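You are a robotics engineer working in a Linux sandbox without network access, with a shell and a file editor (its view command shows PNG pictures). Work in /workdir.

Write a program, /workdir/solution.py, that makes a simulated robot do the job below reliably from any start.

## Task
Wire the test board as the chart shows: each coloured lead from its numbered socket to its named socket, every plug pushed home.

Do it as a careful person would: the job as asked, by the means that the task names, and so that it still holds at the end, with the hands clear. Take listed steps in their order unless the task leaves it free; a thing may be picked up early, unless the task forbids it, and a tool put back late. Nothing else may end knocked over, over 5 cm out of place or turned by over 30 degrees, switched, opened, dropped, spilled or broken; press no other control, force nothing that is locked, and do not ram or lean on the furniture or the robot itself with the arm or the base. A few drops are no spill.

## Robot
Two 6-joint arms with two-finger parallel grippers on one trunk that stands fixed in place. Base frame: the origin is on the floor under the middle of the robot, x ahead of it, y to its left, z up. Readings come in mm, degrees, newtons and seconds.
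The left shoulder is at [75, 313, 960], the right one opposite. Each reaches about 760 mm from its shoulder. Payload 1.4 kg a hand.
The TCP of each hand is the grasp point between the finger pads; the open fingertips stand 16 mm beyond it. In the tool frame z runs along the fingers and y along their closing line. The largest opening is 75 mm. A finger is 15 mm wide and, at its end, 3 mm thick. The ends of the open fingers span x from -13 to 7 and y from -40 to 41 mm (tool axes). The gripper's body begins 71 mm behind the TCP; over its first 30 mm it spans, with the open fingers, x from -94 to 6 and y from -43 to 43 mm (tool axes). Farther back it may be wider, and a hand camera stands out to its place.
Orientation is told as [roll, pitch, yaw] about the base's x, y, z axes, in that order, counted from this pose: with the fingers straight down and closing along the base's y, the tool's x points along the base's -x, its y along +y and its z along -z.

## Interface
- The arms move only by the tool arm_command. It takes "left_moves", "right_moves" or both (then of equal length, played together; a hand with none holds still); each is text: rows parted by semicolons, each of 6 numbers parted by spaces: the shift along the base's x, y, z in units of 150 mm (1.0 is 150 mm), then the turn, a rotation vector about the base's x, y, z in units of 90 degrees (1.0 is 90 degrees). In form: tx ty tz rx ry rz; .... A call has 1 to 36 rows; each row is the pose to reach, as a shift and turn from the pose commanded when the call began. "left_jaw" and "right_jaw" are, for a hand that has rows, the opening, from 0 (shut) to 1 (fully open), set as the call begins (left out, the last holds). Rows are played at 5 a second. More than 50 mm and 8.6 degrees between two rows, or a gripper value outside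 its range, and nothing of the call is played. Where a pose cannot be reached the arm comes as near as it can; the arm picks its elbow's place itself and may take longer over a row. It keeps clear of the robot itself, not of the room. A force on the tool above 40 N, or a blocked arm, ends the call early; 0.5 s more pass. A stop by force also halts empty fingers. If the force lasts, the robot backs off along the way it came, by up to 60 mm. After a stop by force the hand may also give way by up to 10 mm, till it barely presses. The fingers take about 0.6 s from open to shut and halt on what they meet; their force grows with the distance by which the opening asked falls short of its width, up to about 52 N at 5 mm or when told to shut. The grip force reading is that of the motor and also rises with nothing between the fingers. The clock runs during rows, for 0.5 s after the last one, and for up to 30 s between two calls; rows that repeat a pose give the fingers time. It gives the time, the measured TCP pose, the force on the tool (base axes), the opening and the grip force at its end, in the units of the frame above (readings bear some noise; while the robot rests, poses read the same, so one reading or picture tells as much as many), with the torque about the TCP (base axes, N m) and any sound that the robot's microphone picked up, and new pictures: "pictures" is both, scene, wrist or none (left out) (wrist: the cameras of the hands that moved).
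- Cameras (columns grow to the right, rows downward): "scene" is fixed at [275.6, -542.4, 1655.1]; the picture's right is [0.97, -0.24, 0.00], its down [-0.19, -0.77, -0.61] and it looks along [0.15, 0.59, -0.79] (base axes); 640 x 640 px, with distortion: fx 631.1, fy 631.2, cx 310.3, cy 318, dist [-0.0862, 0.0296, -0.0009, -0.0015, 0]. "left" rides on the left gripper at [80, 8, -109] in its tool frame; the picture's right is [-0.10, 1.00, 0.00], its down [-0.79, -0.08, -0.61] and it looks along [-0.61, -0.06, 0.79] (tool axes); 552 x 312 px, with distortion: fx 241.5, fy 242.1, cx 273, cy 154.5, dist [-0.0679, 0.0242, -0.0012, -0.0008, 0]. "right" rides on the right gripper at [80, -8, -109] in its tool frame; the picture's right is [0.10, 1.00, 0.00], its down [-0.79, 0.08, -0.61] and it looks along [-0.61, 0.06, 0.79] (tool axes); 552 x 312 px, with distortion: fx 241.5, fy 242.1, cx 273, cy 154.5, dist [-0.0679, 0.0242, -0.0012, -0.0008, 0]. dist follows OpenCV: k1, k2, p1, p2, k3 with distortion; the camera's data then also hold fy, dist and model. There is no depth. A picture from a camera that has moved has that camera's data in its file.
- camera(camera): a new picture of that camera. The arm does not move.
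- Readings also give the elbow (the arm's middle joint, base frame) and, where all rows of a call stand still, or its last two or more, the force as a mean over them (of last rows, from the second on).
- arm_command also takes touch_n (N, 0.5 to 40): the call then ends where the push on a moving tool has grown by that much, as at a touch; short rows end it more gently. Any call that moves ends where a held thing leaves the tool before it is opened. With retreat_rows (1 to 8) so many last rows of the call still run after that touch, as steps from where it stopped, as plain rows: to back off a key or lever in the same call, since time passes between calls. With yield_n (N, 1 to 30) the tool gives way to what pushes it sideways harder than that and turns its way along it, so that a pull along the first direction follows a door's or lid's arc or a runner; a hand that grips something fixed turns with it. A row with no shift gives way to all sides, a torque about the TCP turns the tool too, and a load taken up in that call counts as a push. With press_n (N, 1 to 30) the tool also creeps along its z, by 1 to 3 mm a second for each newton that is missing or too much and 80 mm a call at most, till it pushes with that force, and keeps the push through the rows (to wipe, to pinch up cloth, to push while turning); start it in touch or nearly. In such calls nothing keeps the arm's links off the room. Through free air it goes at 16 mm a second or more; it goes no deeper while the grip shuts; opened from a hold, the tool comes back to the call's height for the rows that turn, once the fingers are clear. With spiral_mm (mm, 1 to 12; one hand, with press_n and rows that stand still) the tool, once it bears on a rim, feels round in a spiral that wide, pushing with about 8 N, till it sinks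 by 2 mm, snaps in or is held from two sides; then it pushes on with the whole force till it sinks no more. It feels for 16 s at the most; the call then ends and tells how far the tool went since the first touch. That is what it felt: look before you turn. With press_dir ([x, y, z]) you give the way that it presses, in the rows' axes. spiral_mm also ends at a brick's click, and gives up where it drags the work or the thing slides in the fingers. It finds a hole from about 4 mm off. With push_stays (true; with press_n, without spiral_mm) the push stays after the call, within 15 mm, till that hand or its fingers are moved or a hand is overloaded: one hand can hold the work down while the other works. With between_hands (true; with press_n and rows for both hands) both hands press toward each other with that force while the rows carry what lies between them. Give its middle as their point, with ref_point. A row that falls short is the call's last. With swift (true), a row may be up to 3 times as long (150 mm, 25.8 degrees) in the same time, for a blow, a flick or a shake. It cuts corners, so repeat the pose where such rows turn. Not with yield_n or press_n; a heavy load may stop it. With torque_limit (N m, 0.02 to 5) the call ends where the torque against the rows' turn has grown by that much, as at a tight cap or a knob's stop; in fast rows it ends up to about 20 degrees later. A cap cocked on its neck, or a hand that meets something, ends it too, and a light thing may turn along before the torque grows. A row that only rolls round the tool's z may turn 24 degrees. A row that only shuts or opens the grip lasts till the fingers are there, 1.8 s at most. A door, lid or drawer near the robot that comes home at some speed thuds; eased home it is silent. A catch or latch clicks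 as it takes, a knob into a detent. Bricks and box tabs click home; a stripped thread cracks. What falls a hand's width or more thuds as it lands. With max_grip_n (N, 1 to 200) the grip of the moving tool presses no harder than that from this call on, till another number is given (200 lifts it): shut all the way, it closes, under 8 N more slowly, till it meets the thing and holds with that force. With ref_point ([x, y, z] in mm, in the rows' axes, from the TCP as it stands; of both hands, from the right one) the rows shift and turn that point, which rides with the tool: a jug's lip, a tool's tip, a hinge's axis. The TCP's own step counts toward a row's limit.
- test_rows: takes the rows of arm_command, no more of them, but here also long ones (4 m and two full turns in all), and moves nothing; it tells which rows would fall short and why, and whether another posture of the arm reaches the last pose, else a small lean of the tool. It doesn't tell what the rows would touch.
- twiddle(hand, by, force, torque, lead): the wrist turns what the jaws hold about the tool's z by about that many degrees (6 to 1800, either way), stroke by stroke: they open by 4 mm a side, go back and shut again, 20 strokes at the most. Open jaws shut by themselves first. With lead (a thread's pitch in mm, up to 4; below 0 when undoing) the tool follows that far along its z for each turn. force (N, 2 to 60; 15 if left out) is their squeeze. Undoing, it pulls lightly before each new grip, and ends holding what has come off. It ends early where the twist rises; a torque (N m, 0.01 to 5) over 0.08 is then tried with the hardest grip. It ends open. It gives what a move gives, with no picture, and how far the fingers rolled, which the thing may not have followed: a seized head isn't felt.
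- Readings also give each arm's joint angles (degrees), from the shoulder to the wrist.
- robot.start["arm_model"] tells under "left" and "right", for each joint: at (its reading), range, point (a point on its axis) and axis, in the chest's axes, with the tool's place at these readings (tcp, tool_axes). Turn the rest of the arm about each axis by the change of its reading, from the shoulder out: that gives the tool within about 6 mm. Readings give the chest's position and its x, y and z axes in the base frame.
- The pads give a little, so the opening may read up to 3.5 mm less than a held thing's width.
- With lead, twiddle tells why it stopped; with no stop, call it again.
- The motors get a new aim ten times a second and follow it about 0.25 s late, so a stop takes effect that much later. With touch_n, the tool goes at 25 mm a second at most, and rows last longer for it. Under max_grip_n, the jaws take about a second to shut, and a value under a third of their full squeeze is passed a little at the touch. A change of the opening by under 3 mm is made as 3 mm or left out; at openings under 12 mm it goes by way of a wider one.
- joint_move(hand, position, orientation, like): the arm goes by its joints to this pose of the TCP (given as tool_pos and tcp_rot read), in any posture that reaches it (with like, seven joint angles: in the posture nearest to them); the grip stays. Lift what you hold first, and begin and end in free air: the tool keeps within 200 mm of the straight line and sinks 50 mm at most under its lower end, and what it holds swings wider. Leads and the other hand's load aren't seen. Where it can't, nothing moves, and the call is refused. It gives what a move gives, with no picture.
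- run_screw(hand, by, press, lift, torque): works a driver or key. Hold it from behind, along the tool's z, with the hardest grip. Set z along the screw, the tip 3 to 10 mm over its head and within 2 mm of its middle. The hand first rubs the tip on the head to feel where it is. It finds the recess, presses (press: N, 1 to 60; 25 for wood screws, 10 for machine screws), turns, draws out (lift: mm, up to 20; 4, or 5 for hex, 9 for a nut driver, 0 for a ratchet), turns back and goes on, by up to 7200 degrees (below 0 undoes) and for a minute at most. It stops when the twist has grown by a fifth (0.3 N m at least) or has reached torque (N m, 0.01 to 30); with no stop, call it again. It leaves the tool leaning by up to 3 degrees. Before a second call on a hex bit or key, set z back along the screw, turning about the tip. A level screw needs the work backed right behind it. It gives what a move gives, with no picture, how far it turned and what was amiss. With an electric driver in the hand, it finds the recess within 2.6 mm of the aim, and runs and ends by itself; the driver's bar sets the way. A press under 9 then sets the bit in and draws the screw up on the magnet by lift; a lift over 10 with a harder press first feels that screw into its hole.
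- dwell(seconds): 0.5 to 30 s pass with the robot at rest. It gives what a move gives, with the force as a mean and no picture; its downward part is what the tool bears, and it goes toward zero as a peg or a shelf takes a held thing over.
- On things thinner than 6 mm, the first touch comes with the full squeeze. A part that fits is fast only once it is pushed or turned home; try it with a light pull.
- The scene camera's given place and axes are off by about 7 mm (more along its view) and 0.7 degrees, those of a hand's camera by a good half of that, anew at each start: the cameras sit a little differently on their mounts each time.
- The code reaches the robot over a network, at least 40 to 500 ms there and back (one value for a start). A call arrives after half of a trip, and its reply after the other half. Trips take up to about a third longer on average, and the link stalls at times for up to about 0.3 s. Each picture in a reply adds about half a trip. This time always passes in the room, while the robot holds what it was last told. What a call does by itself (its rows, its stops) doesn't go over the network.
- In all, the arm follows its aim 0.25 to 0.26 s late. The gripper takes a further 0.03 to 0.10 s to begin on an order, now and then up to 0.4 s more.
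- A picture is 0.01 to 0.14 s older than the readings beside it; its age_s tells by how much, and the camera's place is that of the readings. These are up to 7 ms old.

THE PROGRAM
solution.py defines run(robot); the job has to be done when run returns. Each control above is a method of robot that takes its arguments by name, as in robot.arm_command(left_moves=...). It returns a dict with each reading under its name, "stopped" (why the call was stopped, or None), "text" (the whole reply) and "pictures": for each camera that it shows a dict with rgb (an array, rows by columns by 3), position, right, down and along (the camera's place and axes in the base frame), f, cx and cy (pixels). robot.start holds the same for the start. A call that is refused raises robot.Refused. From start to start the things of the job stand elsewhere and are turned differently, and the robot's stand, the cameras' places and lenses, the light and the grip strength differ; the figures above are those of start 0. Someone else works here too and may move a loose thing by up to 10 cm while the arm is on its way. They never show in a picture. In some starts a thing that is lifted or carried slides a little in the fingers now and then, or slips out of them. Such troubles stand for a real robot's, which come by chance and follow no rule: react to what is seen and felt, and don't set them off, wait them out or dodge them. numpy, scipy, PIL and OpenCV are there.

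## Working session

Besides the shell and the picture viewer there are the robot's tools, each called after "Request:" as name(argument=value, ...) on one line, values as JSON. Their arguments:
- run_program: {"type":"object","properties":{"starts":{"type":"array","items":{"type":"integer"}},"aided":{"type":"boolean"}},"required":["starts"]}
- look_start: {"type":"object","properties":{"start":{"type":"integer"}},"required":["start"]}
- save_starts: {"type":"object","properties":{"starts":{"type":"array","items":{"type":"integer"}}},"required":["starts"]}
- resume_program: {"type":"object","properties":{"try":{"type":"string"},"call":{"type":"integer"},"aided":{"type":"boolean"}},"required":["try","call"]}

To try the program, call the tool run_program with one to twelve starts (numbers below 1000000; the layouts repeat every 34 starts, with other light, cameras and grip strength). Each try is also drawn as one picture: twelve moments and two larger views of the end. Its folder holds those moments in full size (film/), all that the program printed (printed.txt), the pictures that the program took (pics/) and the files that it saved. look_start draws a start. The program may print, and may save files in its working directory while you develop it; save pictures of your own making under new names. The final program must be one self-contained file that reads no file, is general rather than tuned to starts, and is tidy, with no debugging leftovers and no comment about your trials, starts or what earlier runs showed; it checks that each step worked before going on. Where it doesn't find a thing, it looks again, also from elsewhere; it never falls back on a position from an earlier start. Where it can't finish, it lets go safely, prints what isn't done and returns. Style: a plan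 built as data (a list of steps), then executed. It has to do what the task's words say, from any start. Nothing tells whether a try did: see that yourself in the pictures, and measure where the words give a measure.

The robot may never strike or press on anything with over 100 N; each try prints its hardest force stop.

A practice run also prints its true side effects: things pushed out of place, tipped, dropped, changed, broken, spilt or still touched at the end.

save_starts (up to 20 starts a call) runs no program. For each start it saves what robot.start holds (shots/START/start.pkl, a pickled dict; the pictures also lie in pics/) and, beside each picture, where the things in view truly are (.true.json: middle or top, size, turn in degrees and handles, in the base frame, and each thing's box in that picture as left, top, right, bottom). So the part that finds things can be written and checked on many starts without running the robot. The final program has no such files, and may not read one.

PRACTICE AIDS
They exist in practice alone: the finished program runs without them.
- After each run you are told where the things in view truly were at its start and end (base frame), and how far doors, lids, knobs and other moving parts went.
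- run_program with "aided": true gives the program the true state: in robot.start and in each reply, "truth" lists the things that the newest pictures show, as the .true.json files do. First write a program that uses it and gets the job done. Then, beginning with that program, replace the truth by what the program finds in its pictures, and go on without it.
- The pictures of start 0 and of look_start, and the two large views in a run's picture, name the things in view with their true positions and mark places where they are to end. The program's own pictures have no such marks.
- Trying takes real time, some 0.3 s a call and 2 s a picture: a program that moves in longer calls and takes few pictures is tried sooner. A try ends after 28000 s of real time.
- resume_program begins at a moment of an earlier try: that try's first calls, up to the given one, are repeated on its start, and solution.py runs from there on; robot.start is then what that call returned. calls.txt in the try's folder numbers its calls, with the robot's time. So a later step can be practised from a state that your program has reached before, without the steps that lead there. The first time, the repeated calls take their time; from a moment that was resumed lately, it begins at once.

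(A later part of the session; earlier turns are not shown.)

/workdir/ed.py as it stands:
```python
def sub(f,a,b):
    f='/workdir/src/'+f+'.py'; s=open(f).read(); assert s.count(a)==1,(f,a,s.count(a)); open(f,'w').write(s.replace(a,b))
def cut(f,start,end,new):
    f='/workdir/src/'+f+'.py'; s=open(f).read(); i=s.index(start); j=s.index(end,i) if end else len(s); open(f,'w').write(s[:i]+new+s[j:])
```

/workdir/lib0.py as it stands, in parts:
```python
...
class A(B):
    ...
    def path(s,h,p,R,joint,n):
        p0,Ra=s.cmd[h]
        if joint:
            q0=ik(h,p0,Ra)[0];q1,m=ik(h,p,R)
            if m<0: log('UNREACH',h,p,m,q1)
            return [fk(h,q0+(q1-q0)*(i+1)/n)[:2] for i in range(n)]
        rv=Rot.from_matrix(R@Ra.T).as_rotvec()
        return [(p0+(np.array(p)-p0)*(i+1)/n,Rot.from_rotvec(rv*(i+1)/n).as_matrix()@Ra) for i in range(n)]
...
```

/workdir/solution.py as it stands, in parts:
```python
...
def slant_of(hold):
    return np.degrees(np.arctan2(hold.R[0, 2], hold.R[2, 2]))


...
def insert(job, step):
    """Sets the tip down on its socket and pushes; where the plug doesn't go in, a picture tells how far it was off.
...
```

View /workdir/v/m1.png

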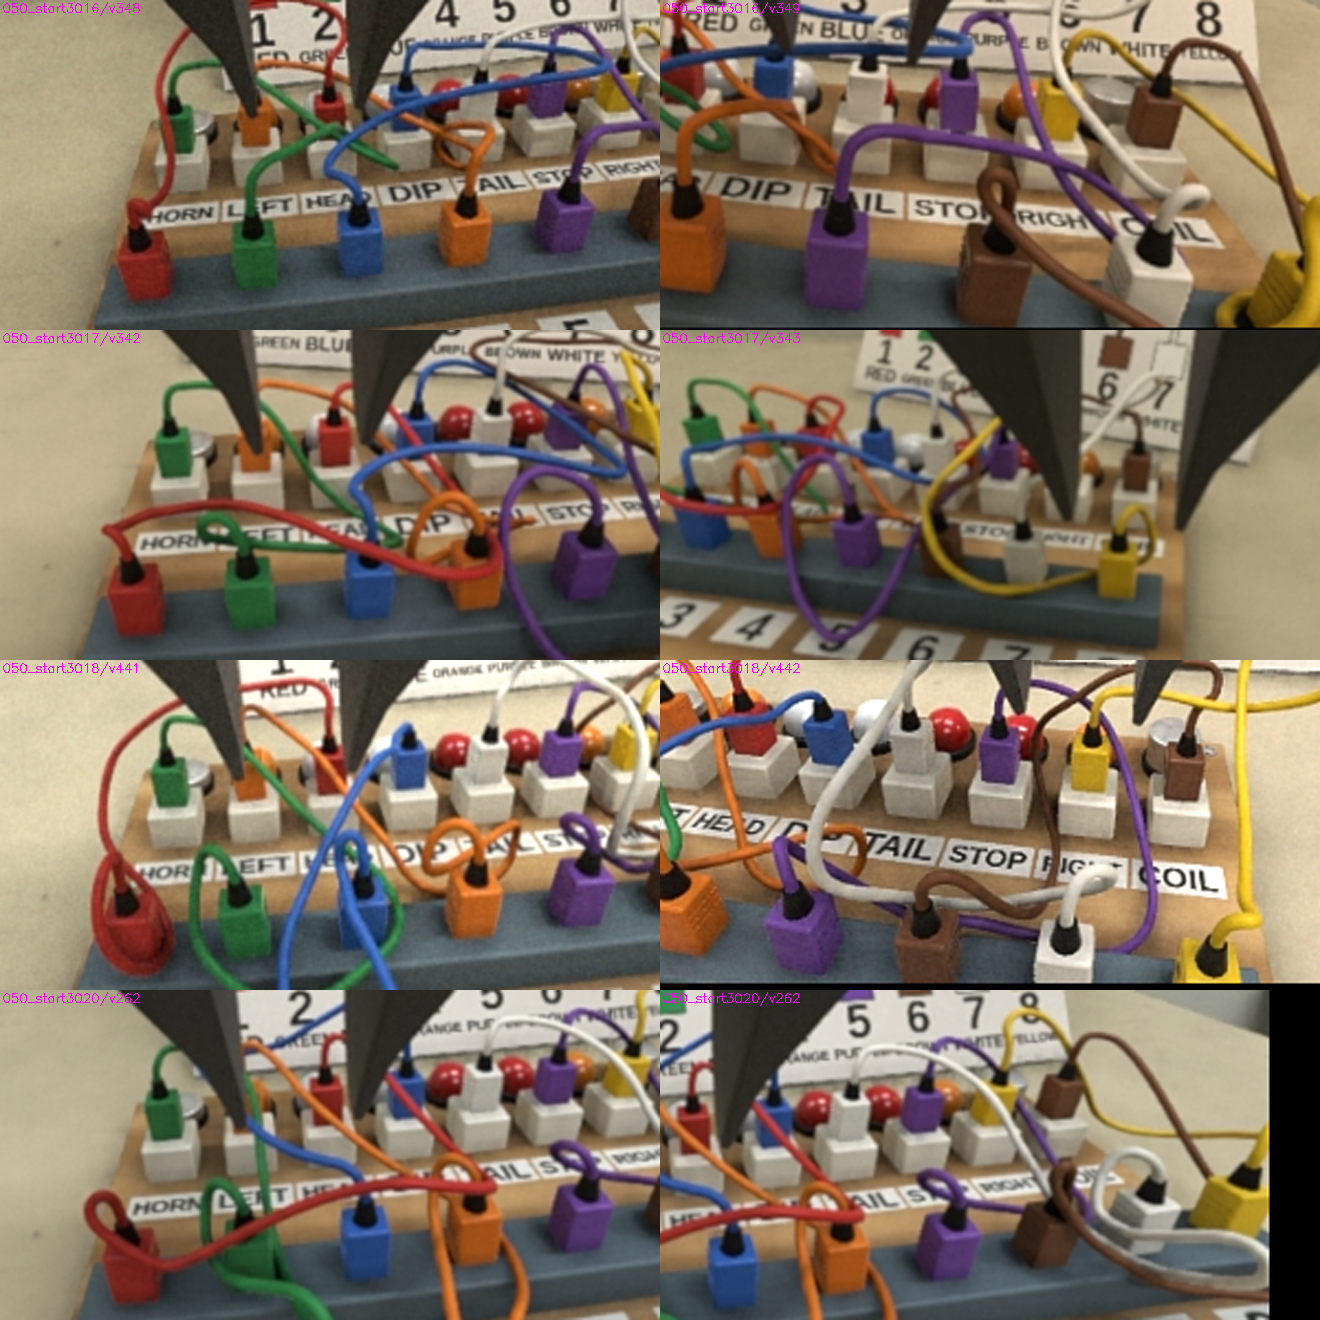

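```bash
cd /workdir && cat src/i_plug.py && cat exp.py && cat build.sh
```

```text
# ---------------------------------------------------------------- plugging in

TIP_LENGTH = TIP_END[2]
SLANTS = {False: (35, 40, 30, 45, 25, 50, 20), True: (25, 30, 35, 40, 20, 45, 50)}  # for numbered and named sockets
HOVER = 40.0  # the tip's height over its socket at which the camera is above all cables
STIR = np.r_[3, 6, 8, np.full(15, 10), 8.5, 7, 5, 3, 1.5, 0]  # radii on the way down, for three turns

Touch = namedtuple("Touch", "tip hole")  # in the board's frame, by the arm's readings


def pressing(hand, pose, force):
    """The aim that makes the soft joints put this force on the fingertips without giving way."""
    q = joints(hand, pose)[0]
    tool, axes, places = forward(hand, q)
    torque = (axes * np.cross(place(tool, [-6, 0, 12]) - places, force)).sum(1) / 1000
    return forward(hand, q + np.degrees(torque / JOINT_STIFFNESS))[0]


def tool_for(board, tip, hold):
    """The tool pose that has the held plug upright, the end of its tip at this point of the board."""
    return grasp_of(compose(board, Pose(tip + TIP_LENGTH * UP, UPRIGHT)), hold, 180 * (hold.R[1, 0] < 0))


def neck_hold(job, hand, socket):
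    """The hold in which a hand has most ease at a socket, and the room that it has there."""
    options = []
    for slant in SLANTS[socket.named]:
        hold = hold_by("neck", slant, 8)
        high, low = (tool_for(job.board, mouth(socket) + z * UP, hold) for z in (45, -TIP_LENGTH))
        rooms = [job.arms.margin({hand: pose}, CLOSE_WORK) for pose in (high, low, backed(low, 40))]
        steeper = tool_for(job.board, mouth(socket) + HOVER * UP, hold_by("neck", slant - 6, 8))
        reach = job.arms.arm[hand].room
        options.append((hold, min(CLEAR, 4 * reach(pressing(hand, low, -25 * UP)), 4 * reach(steeper) + 24, *rooms)))
    return max(options, key=lambda option: option[1])


def hover(job, hand, board, socket):
    """The tool pose that has the plug over its socket: lower than usual, if the arm can't reach that high."""
    poses = [tool_for(board, mouth(socket) + (HOVER - less) * UP, job.holds[hand]) for less in (0, 8, 16, 24)]
    return max(poses, key=lambda pose: min(job.arms.arm[hand].room(pose), 2))


def carry(job, hand, poses):
    """Takes the plugging hand to the first of its poses.

    A helper that holds the lead's other end swings round from below the hand to its inner side, and keeps the cable
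    stretched all the way: a slack one would fall over the hand.
    """
    arms, helper = job.arms, OTHER[hand]

    def pair(pose, way, R, span=STRETCHED):
        boot = job.boot(hand, pose) + span * unit(way)
        return {hand: pose, helper: Pose(boot - job.boot(helper, Pose(np.zeros(3), R)), R)}

    if helper not in job.grips:
        return job.travel({hand: poses[0]}, step=25, board=30)
    first = job.boot(helper, arms.aim(helper)) - job.boot(hand, arms.aim(hand))
    job.move({helper: shifted(arms.aim(helper), -unit(first) * np.clip(dist(first) - STRETCHED, 0, 40))}, step=20)
    ways = [unit([x, SIDE[helper], z]) for z in (0.35, 0.55, 0.8) for x in (0.1, -0.15, -0.4)]
    ends = (pair(poses[0], way, other.R, EASED)[helper] for way in ways
            for other in easy_on_cable(job, helper, poses[0].p + (EASED + 30) * way, -way)[:8])
    goals = arms.best(([{hand: pose, helper: end} for pose in poses] for end in ends),
                      enough=min(CLEAR, 4 * arms.arm[hand].room(*poses)) - 1, board=30)[0]
    starts, last = {name: arms.aim(name) for name in HANDS}, job.boot(helper, goals[helper]) - job.boot(hand, poses[0])
    for part in (0.25, 0.5, 0.75):
        halfway = ([between(name, starts[name], goals[name], part, by_joints) for name in (hand, helper)] for by_joints in (False, True))
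        stop = max((pair(shifted(pose, up * UP), (1 - part) * unit(first) + part * unit(last), other.R)
                    for pose, other in halfway for up in (0, 50)), key=lambda stop: min(arms.margin(stop), CLEAR))
        if arms.margin(stop) > 10:
            job.travel(arms.over_cables(stop, arms.margin), step=25, rest=0)
    job.travel(goals, step=25, board=30)


def tip_on(job, hand, board):
    """Where the arm's readings put the end of the held plug's tip, in the board's frame."""
    return place(inverse(board), place(job.plug_of(hand), TIP_LENGTH * UP))


def circle(job, hand, goal, radii):
    """Takes a plug to a pose in circles, an eighth of a turn for each radius, and narrower where the arm can't reach."""
    arms, start, path = job.arms, job.arms.aim(hand), []
    for count, radius in enumerate(radii, 1):
        middle = between(hand, start, goal, count / len(radii), False)
        poses = [shifted(middle, share * radius * rz(45 * count)[:, 0]) for share in (1, 0.6, 0.3, 0)]
        path.append(max(poses, key=lambda pose: min(arms.arm[hand].room(pose), 1)))
    if not arms.play({hand: path}):
        raise Failed("a move was stopped")


def lower(job, hand, board, point, height):
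    """Lowers the tip on a point of the board, from a height on, until it bears on the socket or sticks in it.

    It circles on the way, so that no cable is dragged down under the plug's shoulder. Gives the height that it
    took, and the last aim at which it hardly pressed.
    """
    def at(z):
        return tool_for(board, point + z * UP, job.holds[hand])

    arms = job.arms
    rise = (at(15).p - arms.aim(hand).p) * UP
    if rise[2] > 0:
        job.move({hand: shifted(arms.aim(hand), rise)}, step=12)
    circle(job, hand, at(max(height + 3, 5)), STIR)
    job.move({hand: at(height)}, step=3, rest=1)
    free, push = min(arms.force(hand)[2], 3.0), 0.0
    while push < 6 and height > -20:
        if push < 3:
            light = at(height)
        height -= 1.2 if push < 3 else 0.7
        job.move({hand: at(height)}, rest=1)
        push = arms.force(hand)[2] - free
    return height, light


def sight_on_held(job, hand, view, tool, along):
    """The camera's place and the held plug's pose, in the frame of the board as the picture shows it."""
    frame, seen = inverse(job.board_in(view)), held_plug(view, tool, job.holds[hand], along=along)
    return place(frame, view.pose.p), compose(frame, compose(tool, seen.pose if seen.support > 30 else job.holds[hand]))


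def footing(job, hand, view, tool):
    """Where on the board a tip stood that bore on a socket. The picture gives the line of sight, the touch the rest."""
    eye, plug = sight_on_held(job, hand, view, tool, 0.8)
    sight = place(plug, TIP_LENGTH * UP) - eye
    return eye + sight * (SOCKET_Z - eye[2]) / sight[2]


def standing(job, hand, socket):
    """How far above home a plug stands that is in its socket and still held."""
    eye, plug = sight_on_held(job, hand, job.arms.look(hand), job.arms.pose(hand), 2.0)
    sight = plug.p - eye
    return eye[2] + sight[2] * (mouth(socket)[0] - eye[0]) / sight[0] - SOCKET_Z


def likeliest(touches):
    """Where to try next: near to where the pictures put the opening, but not where the tip has already stood."""
    shifts = np.arange(-7, 7.1, 0.25)
    places = np.median([touch.hole for touch in touches], 0) + shifts[:, None] * [1, 0, 0]
    tried = sum(np.exp(-dist((places - touch.tip) * [0.7, 0.35, 0]) ** 2) for touch in touches)
    return places[(np.abs(shifts + 0.3) + 5 * tried).argmin()]


def push_home(job, hand, start, sunk):
    """Pushes a plug on from an aim, the harder the deeper it has sunk, and wiggles it where it sticks.

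    Gives how far it sank, and the force that it took to snap home: None if it didn't.
    """
    arms, deeper, force = job.arms, 1.0, 7.0
    top, about = arms.pose(hand).p[2] + sunk, job.plug_of(hand).p

    def aim(twist=0.0):
        return pressing(hand, turned(shifted(start, -deeper * UP), twist, about), -force * UP)

    while deeper < 20:
        job.move({hand: aim()}, step=20, rest=2)
        felt, sunk = arms.force(hand), top - arms.pose(hand).p[2]
        stuck = felt[2] > np.clip(10 + 2 * sunk, 14, 27)
        if "snap" not in arms.readings["text"] and felt[2] > 17 and not stuck:
            arms.play({hand: [aim(twist) for twist in (3, 3, -3, -3, 0, 0)]})
        if "snap" in arms.readings["text"]:
            needed = arms.force(hand)[2]
            force -= max(needed - 6, 0)
            job.move({hand: aim()}, step=20, rest=1)
            return sunk, needed
        if stuck:
            break
        sideways = np.clip(felt @ job.board.R[:, 0], -6, 6)
        deeper, force = deeper + 1.6 + 0.2 * sideways, force + 2.4 - 0.3 * sideways
    job.move({hand: start}, step=20)
    return sunk, None


def draw_out(job, hand):
    """Pulls the held plug out of its socket, harder and harder until it comes."""
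    arms, start = job.arms, job.arms.pose(hand)
    for higher in range(2, 22, 2):
        job.move({hand: pressing(hand, shifted(start, higher * UP), 1.5 * higher * UP)}, step=15, rest=2)
        if "pop" in arms.readings["text"]:
            arms.pops -= 1
            break
    job.move({hand: shifted(start, 20 * UP)}, step=20)


def brush(job, hand, socket, low):
    """Sweeps any cable off a socket with the plug's tip, about a pose just above it: toward the other row, then all round."""
    way = job.board.R[:, 0] * (-1 if socket.named else 1)
    for by, up in ((0, 12), (-11, 12), (-11, 0), (28, 0), (28, 14), (0, 14), (0, 0)):
        pose = shifted(low, by * way + up * UP)
        if job.arms.arm[hand].room(pose) > 0:
            job.move({hand: pose}, step=8)
    circle(job, hand, low, np.linspace(2, 12, 24))


def release(job, hand):
    """Lets go of a plug that is in; the aim that pressed on it comes back to the hand while the fingers open."""
    aim, here = job.arms.aim(hand), job.arms.pose(hand)
    job.arms.play({hand: [between(hand, aim, here, part, False) for part in (0.4, 0.4, 0.7, 1.0)]}, opening={hand: 28.0})
    job.let_go(hand, 28.0, back=55)


def check_seated(job, view, board):
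    """Minds any socket that has lost its plug, as far as a picture shows; fails if it is one of the lead in work."""
    for socket in [socket for socket in job.seated if gapes(view, board, socket)]:
        job.arms.pops += 1
        if socket in job.ends_in(job.lead):
            job.seated.discard(socket)
            raise Failed("its first plug has come out again")


def back_to_hover(job, hand, board, socket):
    job.move({hand: shifted(job.arms.aim(hand), 20 * UP)}, step=8)
    job.move({hand: hover(job, hand, board, socket)}, step=12, rest=2)


def insert(job, step):
    """Sets the tip down on its socket and pushes; where the plug doesn't go in, a picture tells how far it was off.

    Gives the force at which it snapped home.
    """
    arms, hand, socket = job.arms, step.hand, step.socket
    hole, touches = mouth(socket), []
    for _ in range(6):
        view, height = job.watch(hand, across=1.0, along=3.0, slant=3.0), 0.0
        if abs(slant_of(job.holds[hand]) - slant_of(step.hold)) > 15:
            raise Failed("its plug has turned in the fingers")
        seen = job.board_in(view)
        check_seated(job, view, seen)
        if not touches:
            board, point = seen, hole - [1.5, 0, 0]
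        for _ in range(3):
            height, light = lower(job, hand, board, point, height + 5)
            tip, sight = tip_on(job, hand, board), (arms.look(hand), arms.pose(hand))
            top = np.median([touch.tip for touch in touches] or [tip], 0)[2]
            sunk, needed = push_home(job, hand, light, max(top - tip[2], 0))
            if needed is not None:
                return needed
            if sunk > 7:
                touches = []
                break
            touches.append(Touch(tip, tip + np.clip(hole - footing(job, hand, *sight), -7, 7)))
            point = hole + np.clip(point + likeliest(touches) - tip - hole, -13, 13) * [1, 1, 0]
        else:
            over = np.median([touch.hole for touch in touches], 0) * [1, 1, 0] + (top + 0.5) * UP
            brush(job, hand, socket, tool_for(board, over, job.holds[hand]))
        back_to_hover(job, hand, board, socket)
    raise Failed("its plug did not go home")


def plug_in(job, step):
    """Plugs the held plug in; if it went hard or stands proud, as on a cable, draws it out and does so anew."""
    arms, hand, socket = job.arms, step.hand, step.socket
    carry(job, hand, [hover(job, hand, job.board, socket), tool_for(job.board, mouth(socket) - TIP_LENGTH * UP, job.holds[hand])])
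    arms.grip(hand, 0.0)
    needed = insert(job, step)
    for most_force, most_height in ((19, 1.3), (21, 1.7), (25, 2.3)):
        if needed < most_force and not most_height < standing(job, hand, socket) < 6:
            break
        low = shifted(arms.pose(hand), (TIP_LENGTH - 1) * UP)
        draw_out(job, hand)
        brush(job, hand, socket, low)
        back_to_hover(job, hand, job.board, socket)
        needed = insert(job, step)
    job.seated.add(socket)
    release(job, hand)


# ---------------------------------------------------------------- plugs that are in

PROUD = 1.5  # a plug that shows higher than this over its home is pressed again


def gapes(view, board, socket):
    """Whether a picture shows a socket empty: its black opening with the white or blue rim all round."""
    opening = [(0, y, 0) for y in (-3, 0, 3)]
    rim = [(x, y, 0) for x in (-8, 8) for y in (-4, 0, 4)] + [(0, y, 0) for y in (-9, 9)]
    pixels = view.pixels(place(board, mouth(socket) + np.array(opening + rim)))
    shifts = np.array(list(itertools.product((-1.5, 0, 1.5), np.arange(-1.5, 1.6, 0.5))))
    shades = view.sample(pixels + shifts[:, None]) + 5
    dark, light = shades[:, :3].max((1, 2)), shades[:, 3:].min(-1) if socket.named else shades[:, 3:].max(-1)
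    tint = shades[:, :3].mean(1) / view.white
    black = (np.sort(light)[:, 1] / dark > (1.85 if socket.named else 1.65)) & (tint.min(1) > 0.65 * tint.max(1))
    return view.shows(pixels).all() and black.any()


def seen_in(view, board, colour, socket):
    """The plug that a picture shows in a socket, and how far it stands above home; None if it shows none there."""
    plug = plug_near(view, compose(board, Pose(mouth(socket), UPRIGHT)), colour, 3.0, 0.5, 2.0)
    if not plug:
        return None
    _, aside, height = place(inverse(board), plug.pose.p) - mouth(socket)
    return (plug.pose, height) if abs(aside) < 3.5 and height > -1.4 else None


def heights_seen(job):
    """Looks at every plug that has snapped home, from more sides where in doubt.

    Gives for each socket how far each picture showed its plug above home; endlessly far where it showed none.
    """
    arms = job.arms
    colours = {socket: lead.colour for lead in job.leads for socket in job.ends_in(lead)}
    heights = {socket: [] for socket in colours}
    for yaw, tilt in ((0, 25), (0, 10), (-30, 20), (30, 20), (-15, 35)):
        for hand in HANDS:
            doubtful = [socket for socket, seen in heights.items() if len(seen) < 3 and not (seen and max(seen) < PROUD)]
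            near = [mouth(socket) for socket in doubtful if mouth(socket)[1] * SIDE[hand] > 0]
            if not near:
                continue
            target = place(job.board, np.mean(near, 0))
            arms.travel(*arms.best([{hand: aimed_at(target, pointing(yaw + turn, tilt + more), 250, 0.45)}]
                                   for turn in (0, -15, 15, -30, 30) for more in (0, 10, 20)))
            view = arms.look(hand)
            board = job.board_in(view)
            for socket in doubtful:
                seen = (None, np.inf) if gapes(view, board, socket) else seen_in(view, board, colours[socket], socket)
                heights[socket] += [seen[1]] if seen else []
            arms.travel({hand: HOME[hand]})
    return heights


def inspect(job):
    """Notes which plugs have come out again, and which stand proud of their sockets; tells whether all are home.

    A plug that shows in no picture counts as out only if there has been a sign of one coming out.
    """
    unseen = np.inf if job.arms.pops else 0.0
    heights = {socket: sorted(seen)[(len(seen) - 1) // 2] if seen else unseen for socket, seen in heights_seen(job).items()}
    job.arms.pops = 0
    job.proud = {socket for socket, height in heights.items() if PROUD < height < np.inf}
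    job.seated -= {socket for socket, height in heights.items() if height == np.inf}
    return all(height <= PROUD for height in heights.values())


def grip_seated(job, lead, hand, socket):
    arms, plug, hold = job.arms, job.plug_at(socket), neck_hold(job, hand, socket)[0]
    arms.grip(hand, 28.0, rows=1)
    grasp = grasp_of(plug, hold)
    arms.travel({hand: shifted(backed(grasp, 40), 50 * UP)}, board=30)
    job.move({hand: backed(grasp, 40)}, step=20, rest=3)
    view = arms.look(hand)
    board = job.board_in(view)
    if gapes(view, board, socket):
        job.seated.discard(socket)
        raise Failed("its plug is no longer in its socket")
    seen = seen_in(view, board, lead.colour, socket)
    plug = seen[0] if seen else compose(board, Pose(mouth(socket), UPRIGHT))
    reach_in(job, hand, grasp_of(plug, hold), 40)
    if not job.take(hand, "rear", plug):
        raise Failed("its plug was missed")
    arms.grip(hand, 0.0)


def press_again(job, step):
    """Presses a plug that stands proud of its socket."""
    job.proud.discard(step.socket)
    grip_seated(job, step.lead, step.hand, step.socket)
    start = job.arms.aim(step.hand)
    for deeper, force in ((1, 6), (2, 11), (3, 15), (2, 5)):
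        job.move({step.hand: pressing(step.hand, shifted(start, -deeper * UP), -force * UP)}, step=20, rest=2)
    release(job, step.hand)
    job.travel({step.hand: HOME[step.hand]})


def pull_out(job, step):
    """Takes a lead that is in at one end only out again, to begin anew with it."""
    arms, lead, hand, socket = job.arms, step.lead, step.hand, job.ends_in(step.lead)[0]
    arms.travel({OTHER[hand]: HOME[OTHER[hand]]})
    grip_seated(job, lead, hand, socket)
    job.seated.discard(socket)
    draw_out(job, hand)
    if job.has_plug(hand, "neck"):
        job.grips[hand] = "neck"
    hoist(job, hand)
MAXFAIL=14
_standing=standing; _rng=np.random.default_rng(5); _last=[None]
def standing(job,hand,socket):
    r=_standing(job,hand,socket); first=_last[0]!=socket; _last[0]=socket
    if first and len(job.seated)>=6 and _rng.random()<0.3: log('FORCED redo'); return 2.0
    return r
#!/bin/bash
# build.sh [experiment.py]: dev build; build.sh final: final build
cd /workdir
if [ "$1" = final ]; then cat src/[a-z]_*.py > solution.py; else cat src/[a-z]_*.py src/dev.py $1 > solution.py; fi
python3 -c "import solution"
```

```bash
cd /workdir && diff bak/src_049/i_plug.py src/i_plug.py; cat src/j_plan.py; diff -r bak/src_049 src | grep -c . 
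```

```text
148c148
<     Gives how far it sank, or None once it has snapped home.
---
>     Gives how far it sank, and the force that it took to snap home: None if it didn't.
163c163,164
<             force -= max(arms.force(hand)[2] - 6, 0)
---
>             needed = arms.force(hand)[2]
>             force -= max(needed - 6, 0)
165c166
<             return None
---
>             return sunk, needed
171c172
<     return sunk
---
>     return sunk, None
185,187c186,192
< def brush(job, hand, low):
<     """Sweeps any cable off a socket with the plug's tip, in a widening spiral from a pose just above it."""
<     job.move({hand: low}, step=8)
---
> def brush(job, hand, socket, low):
>     """Sweeps any cable off a socket with the plug's tip, about a pose just above it: toward the other row, then all round."""
>     way = job.board.R[:, 0] * (-1 if socket.named else 1)
>     for by, up in ((0, 12), (-11, 12), (-11, 0), (28, 0), (28, 14), (0, 14), (0, 0)):
>         pose = shifted(low, by * way + up * UP)
>         if job.arms.arm[hand].room(pose) > 0:
>             job.move({hand: pose}, step=8)
213c218,221
<     """Sets the tip down on its socket and pushes; where the plug doesn't go in, a picture tells how far it was off."""
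---
>     """Sets the tip down on its socket and pushes; where the plug doesn't go in, a picture tells how far it was off.
> 
>     Gives the force at which it snapped home.
>     """
216c224
<     for _ in range(4):
---
>     for _ in range(6):
223,224c231,232
<             board, point = seen, hole - [1.5 if socket.named else 3.5, 0, 0]
<         for _ in range(4):
---
>             board, point = seen, hole - [1.5, 0, 0]
>         for _ in range(3):
228,230c236,238
<             sunk = push_home(job, hand, light, max(top - tip[2], 0))
<             if sunk is None:
<                 return
---
>             sunk, needed = push_home(job, hand, light, max(top - tip[2], 0))
>             if needed is not None:
>                 return needed
237c245,246
<             brush(job, hand, tool_for(board, point + (height + 4) * UP, job.holds[hand]))
---
>             over = np.median([touch.hole for touch in touches], 0) * [1, 1, 0] + (top + 0.5) * UP
>             brush(job, hand, socket, tool_for(board, over, job.holds[hand]))
243c252
<     """Plugs the held plug in. One that stands proud has a cable under its shoulder, and is drawn out and put in anew."""
---
>     """Plugs the held plug in; if it went hard or stands proud, as on a cable, draws it out and does so anew."""
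247,249c256,258
<     insert(job, step)
<     for allowed in (1.3, 1.9, 2.5):
<         if not allowed < standing(job, hand, socket) < 6:
---
>     needed = insert(job, step)
>     for most_force, most_height in ((19, 1.3), (21, 1.7), (25, 2.3)):
>         if needed < most_force and not most_height < standing(job, hand, socket) < 6:
253c262
<         brush(job, hand, low)
---
>         brush(job, hand, socket, low)
255c264
<         insert(job, step)
---
>         needed = insert(job, step)


# ---------------------------------------------------------------- the plan

# A step is due when so many ends of its lead are plugged in, and the hands hold it by just these parts.
# Its hand is the plugging hand, which is to bring a plug to the socket in that hold.
Step = namedtuple("Step", "action lead hand socket hold ends grips")

FAILURES_PER_LEAD = 12


def plugging_hand(job, lead):
    """The hand that reaches a lead's sockets better."""
    def cost(hand):
        sockets = (lead.named, lead.numbered)
        return sum(abs(job.plug_at(socket).p[1] - shoulder(hand)[1]) - 20 * neck_hold(job, hand, socket)[1] for socket in sockets)

    return min(HANDS, key=cost)


def hindrance(order):
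    """How much the leads that are in stand in the way of each named socket when its turn comes."""
    total = 0.0
    for count, lead in enumerate(order):
        places = [(other.numbered.index - lead.named.index, other.named.index - lead.named.index) for other in order[:count]]
        total += sum(2 * (near == 0) + (near * far < 0) for near, far in places) ** 2
        total += 0.001 * count * abs(2 * lead.named.index + 1 - SOCKETS)
    return total


def make_plan(job):
    """The steps for all leads. Those after a lead's seventh undo mishaps."""
    plan = []
    for lead in min(itertools.permutations(job.leads), key=hindrance):
        hand = plugging_hand(job, lead)
        helper = OTHER[hand]
        first, second = ((lead, hand, socket, neck_hold(job, hand, socket)[0]) for socket in (lead.named, lead.numbered))
        plan += [Step(pick_up, *first, 0, {}),
                 Step(give_to_helper, *first, 0, {hand: "rear"}),
                 Step(take_from_helper, *first, 0, {helper: "front"}),
                 Step(catch, *first, 0, {hand: "neck"}),
                 Step(plug_in, *first, 0, {hand: "neck", helper: "front"})]
        for end in (second, first):
            plan += [Step(take_from_helper, *end, 1, {helper: "front"}),
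                     Step(plug_in, *end, 1, {hand: "neck"}),
                     Step(give_to_helper, *end, 1, {hand: "rear"}),
                     Step(pull_out, *end, 1, {}),
                     Step(pick_up, *end, 1, {}),
                     Step(press_again, *end, 2, {})]
    return plan


def is_due(job, step):
    failed = job.failures[step.lead]
    if len(failed) >= FAILURES_PER_LEAD or step.ends == 1 and not step.grips and failed[-2:] == [step.action] * 2:
        return False
    return ((step.ends, step.grips) == (len(job.ends_in(step.lead)), job.grips) and (step.lead == job.lead or not job.grips)
            and (step.socket not in job.seated or step.socket in job.proud and step.ends == 2))


def regroup(job, first, let_all_go):
    """After a failure: frees the hands that have no good hold, and lifts a lead that is still held clear of the board."""
    arms = job.arms
    if job.grips.get(first) == "neck" and not job.has_plug(first, "neck"):
        job.grips[first] = "rear"
    if len(job.grips) == 2:
        job.grips = {hand: part for hand, part in job.grips.items() if job.has_plug(hand, part)}
    if len(job.grips) == 2:
        with suppress(Failed):
            job.travel(*arms.best([{hand: shifted(arms.aim(hand), [-x, 0, max(z - arms.aim(first).p[2], 0)]) for hand in HANDS}]
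                                  for z in (1160, 1080, 1000) for x in (0, 60, 120)), step=25)
        job.let_go(first)
    for hand in (first, OTHER[first]):
        if hand in job.grips and not let_all_go and job.has_plug(hand, job.grips[hand]):
            continue
        if hand in job.grips and arms.width(hand) > 1.5 and len(job.ends_in(job.lead)) < 2:
            withdraw(job, OTHER[hand])
            with suppress(Failed):
                put_down(job, hand)
        job.let_go(hand)
    for hand in sorted(HANDS, key=lambda hand: hand in job.grips):
        if hand not in job.grips:
            withdraw(job, hand)
        elif not job.ends_in(job.lead) and arms.aim(hand).p[2] < 1150:
            with suppress(Failed):
                hoist(job, hand)


def execute(job, plan):
    """Runs whichever step is due first, until none is."""
    while True:
        if job.arms.pops and not job.grips:
            inspect(job)
        step = next((step for step in plan if is_due(job, step)), None)
        if step is None and not job.grips:
            return
        if step is None:
            regroup(job, "left", True)
            continue
        job.lead = step.lead
        try:
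            step.action(job, step)
        except Failed as reason:
            print(f"{step.lead.colour} lead: {reason}")
            failed = job.failures[step.lead]
            failed.append(step.action)
            if step.action is plug_in and step.hand in job.grips and all(job.has_plug(*grip) for grip in job.grips.items()):
                job.grips[step.hand] = "rear"  # the hold is in doubt, so it is taken anew
            regroup(job, step.hand, failed[-3:] == [step.action] * 3)


def wire(job):
    job.set_board(survey(job.arms))
    chart, job.leads = study_chart(job.arms, job.board)
    job.set_chart(chart)
    scan_table(job, BESIDE_BOARD)
    plan = make_plan(job)
    for _ in range(3):
        execute(job, plan)
        if inspect(job):
            return


def run(robot):
    job = Job(Arms(robot))
    try:
        wire(job)
    except Failed as reason:
        print(f"stopped: {reason}")
    with suppress(Failed):
        regroup(job, "left", True)
    missing = [lead.colour for lead in job.leads if not {lead.named, lead.numbered} <= job.seated - job.proud] if job.leads else COLOURS
    print(f"not done: the leads in {', '.join(missing)}" if missing else "all leads are plugged in")
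90
```

```bash
cd /workdir && cat src/dev.py | head -80; ls runs 2>/dev/null | tail -8; ls -d */ | head -30
```

```text
# ---- development hooks (not in the final file)
import pickle, time
def fmt(x):
    if isinstance(x,Pose): return str(np.round(x.p,1).tolist())+str(np.round(np.degrees(rotvec(x.R)),1).tolist())
    if isinstance(x,np.ndarray): return np.round(x,1).tolist()
    if isinstance(x,(float,np.floating)): return round(float(x),2)
    return x
def log(*a):
    with open('log.txt','a') as f: print(*[fmt(x) for x in a],file=f)
def rpy(R): return Rotation.from_matrix(R@DOWN).as_euler('xyz',degrees=True)
_play,_look=Arms.play,Arms.look
_n=[0]
def play(s,paths,opening=None,**o):
    ok=_play(s,paths,opening,**o); r=s.readings
    for h in paths:
        log('  mv',h[0],'t',r['t'],s.pose(h).p,rpy(s.pose(h).R),'err',s.pose(h).p-paths[h][-1].p,'F',r.get(h+'_mean force',r[h+'_contact_force']),'w',s.width(h),(r['stopped'] or '')[:90],[l[:150] for l in r['text'].split('\n') if not l.startswith(('left_','right_','t:','chest')) and 'joints allow' not in l and 'stopped' not in l] or '')
    r.pop('left_mean force',None); r.pop('right_mean force',None)
    return ok
def look(s,h):
    v=_look(s,h); _n[0]+=1; v.n=_n[0]
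    pickle.dump(dict(s.readings,hand=h,white=v.white,crisp=v.crisp,cam=tuple(v.pose),tools={k:tuple(s.pose(k)) for k in HANDS}),open('v%03d.pkl'%_n[0],'wb'))
    log('  look',h[0],_n[0],[(t['name'],t['centre'],t['yaw'],t['tilt']) for t in s.readings.get('truth',[]) if 'plug' in t['name'] and t['centre'][2]>765 and abs(t['centre'][2]-788.4)>1] or '')
    return v
Arms.play,Arms.look=play,look
def spy(name,show):
    f=globals()[name]
    def g(*a,**k):
        t=time.process_time(); r=f(*a,**k); log(name,'%.1fs'%(time.process_time()-t),*show(r,*a)); return r
    globals()[name]=g
spy('seek_board',lambda r,*a:r)
spy('calibrate',lambda r,arms,s:(r,s[-1].hand,arms.arm[s[-1].hand].offset,arms.arm[s[-1].hand].mount.p,'res',np.array([dist(compose(compose(arms.arm[x.hand].true(x.read),arms.arm[x.hand].mount),x.board).p,r.p) for x in s])))
def restore(robot,f):
    b,arm,sent=pickle.load(open('/workdir/runs/'+f,'rb')); a=Arms(robot)
    for h in HANDS:
        vars(a.arm[h]).update(arm[h]); a.arm[h].mount=Pose(*arm[h]['mount']); a.arm[h].seen_mount=Pose(*arm[h]['seen_mount']); a.sent[h]=Pose(*sent[h])
    return a,Pose(*b)
def store(a,b,f='state.pkl'):
    pickle.dump((tuple(b),{h:vars(a.arm[h])|{k:tuple(getattr(a.arm[h],k)) for k in ('mount','seen_mount')} for h in HANDS},{h:tuple(a.sent[h]) for h in HANDS}),open(f,'wb'))
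def tru(v,colour):
    return [(t['centre'],t['yaw'],t['tilt']) for t in getattr(v,'truth',[]) if t['name']==colour+' plug']
def desc(p): return (place(p,PLUG_MIDDLE),'wide',round(wrap(heading(p.R[:,0]),180)),'lean',round(np.degrees(np.arccos(-p.R[2,2]))))
spy('hanging_plug',lambda r,view,colour,middle,half:('exp',middle)+((r.support,place(r.pose,PLUG_MIDDLE)) if r else ('NONE',)))
spy('plug_from',lambda r,v,p:desc(r))
spy('plug_near',lambda r,v,g,*a:(r.support,'d',r.pose.p-g.p,'turn',angle_of(r.pose.R@g.R.T))+desc(r.pose) if r else ('NONE',))
spy('plan_pick',lambda r,job,hand,plugs,part:(hand,part)+((r[0].p,r[1:]) if r else ('NONE',)))
spy('find_hanging',lambda r,*a:(r is not None,))
spy('meeting',lambda r,job,taker,*a:sum([(h,r[h].p,rpy(r[h].R),job.arms.arm[h].room(r[h])) for h in HANDS],())+('margin',job.arms.margin(r,dict(hand=40,lead=40))))
spy('lying_plugs',lambda r,v,c,*a:(c,[(int(p.support),place(p.pose,PLUG_MIDDLE).round().tolist(),round(heading(p.pose.R[:,2]))) for p in r]))
spy('held_plug',lambda r,v,tool,*a:(r.support,r.pose.p,'slant',slant_of(r.pose),'lean',np.degrees(np.arccos(-(tool.R@r.pose.R)[2,2])),'centre',place(compose(tool,r.pose),[0,0,-11.5])))
spy('read_chart',lambda r,*a:(r[0],np.isnan(r[1][...,0]).sum()))
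def pack(x):
    if isinstance(x,Pose): return ('Pose',x.p,x.R)
    if isinstance(x,Socket): return ('Socket',*x)
    if isinstance(x,Lead): return ('Lead',x.colour,pack(x.numbered),pack(x.named))
    if isinstance(x,(View,Arm,Job)): return (type(x).__name__,{k:pack(v) for k,v in vars(x).items() if k not in('arms','failures')})
    if isinstance(x,dict): return {k:pack(v) for k,v in x.items()}
    if isinstance(x,(list,set,tuple)): return (type(x).__name__,[pack(v) for v in x])
    return x
def unpack(x):
    if isinstance(x,dict): return {k:unpack(v) for k,v in x.items()}
    if not isinstance(x,tuple): return x
    if x[0] in('Pose','Socket','Lead'): return globals()[x[0]](*[unpack(v) for v in x[1:]])
    if x[0] in('list','set','tuple'): return dict(list=list,set=set,tuple=tuple)[x[0]](unpack(v) for v in x[1])
    o=object.__new__(globals()[x[0]]); vars(o).update(unpack(x[1])); return o
_calls=[0]
class Counted:
    def __init__(s,r): s.r=r; s.start=r.start; s.Refused=r.Refused
    def __getattr__(s,k):
        def f(**a): _calls[0]+=1; return getattr(s.r,k)(**a)
        return f
def keep(job,name=''):
    a=job.arms; log('KEEP',name,'call',_calls[0],'real',time.strftime('%H:%M:%S'),'t',a.readings['t'],job.grips)
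    job.adrift=a.adrift; pickle.dump(pack([job,a.arm,a.sent,a.boxes,_calls[0],_n[0]]),open('job%04d.pkl'%_calls[0],'wb'))
def again(robot,run,call):
    a=Arms(Counted(robot)); job,a.arm,a.sent,a.boxes,_calls[0],_n[0]=unpack(pickle.load(open('/workdir/runs/%s/job%04d.pkl'%(run,call),'rb'))); [vars(x).setdefault('crisp',1.0) for x in list(a.arm.values())+job.views]; job.arms=a; a.slack=job.slack; a.adrift=getattr(job,"adrift",set()); job.failures=defaultdict(list); job.proud=getattr(job,"proud",set()); job.set_board(job.board); a.pops=int(POPPED)
    return job
spy('lower',lambda r,job,hand,board,point,*h:('at',point-mouth(min((Socket(a,b) for a in (0,1) for b in range(8)),key=lambda s:dist(mouth(s),point))),'bears',r[0]))
spy('footing',lambda r,*a:(r-mouth(min((Socket(a,b) for a in (0,1) for b in range(8)),key=lambda s:dist(mouth(s),r))),))
049_start3009
049_start3010
049_start3013
049_start3015
050_start3016
050_start3017
050_start3018
050_start3020
bak/
pics/
runs/
shots/
src/
start0/
v/
```

```bash
cd /workdir && for r in runs/050_*; do echo $r; grep -E "^(push_home|standing|FORCED)" $r/log.txt | grep -v None | awk '{printf "%s | ", $0}' | sed -e 's/push_home 0.[0-9]s//g; s/standing 0.[0-9]s/st/g' | cut -c1-1500; echo; cat $r/printed.txt | sort | uniq -c; done
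```

```text
runs/050_start3016
 True 9.78 10.4 | st 0.0 |  True 12.63 16.0 | st -0.72 |  True 9.21 10.7 | st 0.32 |  True 11.77 11.4 | st 0.25 |  True 10.25 10.8 | st 0.75 |  True 11.43 11.0 | st 0.11 |  True 11.63 16.2 | st -0.18 |  True 6.23 9.6 | st 0.46 |  True 8.28 15.6 | st 0.49 |  True 11.41 12.0 | st -0.48 | FORCED redo |  True 17.88 23.1 |  True 8.23 10.2 | st 0.1 | FORCED redo |  True 11.1 11.6 | st -0.02 |  True 11.9 10.5 | st -0.17 |  True 9.71 10.6 | st 0.23 |  True 11.96 9.6 | st -0.43 | FORCED redo |  True 11.96 15.8 | st -0.08 |  True 7.12 14.3 | st 0.26 | FORCED redo |  True 11.56 12.0 | st 0.55 |  True 8.51 8.5 | st 0.99 |  True 6.93 12.9 | st -0.11 |  True 10.73 9.5 | st 0.81 | FORCED redo |  True 11.52 14.1 | st 0.26 | 

runs/050_start3017
 True 10.31 12.8 | st -0.45 |  True 13.19 18.6 | st 0.94 |  True 12.48 15.5 | st -0.15 |  True 12.44 14.1 | st -0.68 |  True 19.53 26.5 |  True 12.94 15.0 | st -0.19 |  True 12.04 11.5 | st 0.12 |  True 9.57 10.7 | st 0.18 |  True 8.74 15.0 | st -0.06 |  True 13.34 20.0 |  True 11.49 14.2 | st 0.08 |  True 8.46 20.2 |  True 12.43 12.2 | st 0.01 | FORCED redo |  True 13.24 16.4 | st -0.2 |  True 12.15 13.6 | st -0.16 | FORCED redo |  True 12.92 14.6 | st 0.02 |  True 11.93 10.7 | st 0.55 |  True 11.3 11.8 | st 0.09 |  True 12.35 14.2 | st -0.07 | FORCED redo |  True 12.15 13.8 | st -0.16 |  True 12.87 13.6 | st 0.3 | FORCED redo |  True 12.88 13.2 | st 0.18 |  True 15.58 20.2 |  True 13.15 15.8 | st -0.21 | 

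runs/050_start3018
 True 7.58 9.4 | st 0.19 |  True 7.35 11.5 | st 0.1 |  True 9.18 13.8 | st 0.06 |  True 8.25 8.6 | st 0.57 |  True 9.16 12.4 | st -0.03 |  True 6.82 8.6 | st 0.05 |  True 9.46 10.5 | st 0.13 |  True 17.86 25.6 |  True 11.12 10.1 | st -0.07 |  True 9.68 12.9 | st 0.84 |  True 9.15 15.8 | st 0.51 | FORCED redo |  True 10.03 13.6 | st -0.45 |  True 10.01 11.1 | st 0.87 | FORCED redo |  True 10.11 12.5 | st 0.64 |  True 10.45 7.6 | st 0.44 |  True 11.48 12.1 | st -0.32 |  True 15.37 14.5 | st -1.57 | FORCED redo |  True 14.54 17.6 | st 2.17 |  True 10.23 9.1 | st 0.67 | FORCED redo |  True 11.66 14.8 | st 0.3 |  True 11.88 15.8 | st -0.12 |  True 11.76 13.7 | st -0.8 |  True 11.19 8.7 | st 0.8 | FORCED redo |  True 11.11 9.3 | st 0.72 | 

runs/050_start3020
 True 7.13 9.8 | st -0.82 |  True 11.65 12.8 | st 0.0 |  True 11.69 11.2 | st -0.32 |  True 7.88 16.2 | st 0.13 |  True 11.3 11.2 | st 0.05 |  True 10.57 9.7 | st -0.01 |  True 10.79 14.0 | st 0.75 |  True 11.44 16.6 | st -0.14 |  True 7.19 12.2 | st 0.53 |  True 7.47 11.5 | st 0.41 | FORCED redo |  True 12.2 14.2 | st 0.53 |  True 11.54 14.7 | st 1.14 | FORCED redo |  True 11.83 11.0 | st 0.24 |  True 11.9 14.1 | st 0.21 |  True 10.29 13.6 | st 0.15 |  True 11.12 16.4 | st 0.34 | FORCED redo |  True 9.95 12.9 | st -0.01 |  True 11.44 13.3 | st 1.47 | FORCED redo |  True 10.3 9.5 | st 1.83 |  True 12.34 11.4 | st 0.42 |  True 12.05 13.4 | st 0.01 | 
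```

```bash
cd /workdir && python3 - <<'E'
import sys; sys.path.insert(0,'/workdir')
from ed import *
sub('i_plug',"    for _ in range(6):\n        view, height","    for _ in range(5):\n        view, height")
sub('i_plug',"slant_of(step.hold)) > 15:","slant_of(step.hold)) > 13:")
sub('i_plug',"hole - [1.5, 0, 0]\n        for _ in range(3):","hole - [1.5 if socket.named else 2.5, 0, 0]\n        for _ in range(4):")
sub('i_plug',"- tip - hole, -13, 13)","- tip - hole, -19, 19)")
sub('i_plug',"((19, 1.3), (21, 1.7), (25, 2.3))","((19, 1.3), (22, 1.8), (26, 2.4))")
E
echo "MAXFAIL=14" > exp.py && ./build.sh exp.py && (time N=4 timeout 120 python3 dry.py 24 | tail -12); ./build.sh final && cp -r src bak/src_051 && wc -l solution.py && grep -n -i -E "open\(|pickle|truth|debug|start [0-9]|TODO" solution.py
```

```text
24 [394. 124.] orL25/35 grL25/35 puL25/35 brL25/35 14s
2367 solution.py
real	0m14.453s
user	0m14.561s
sys	0m0.056s
```

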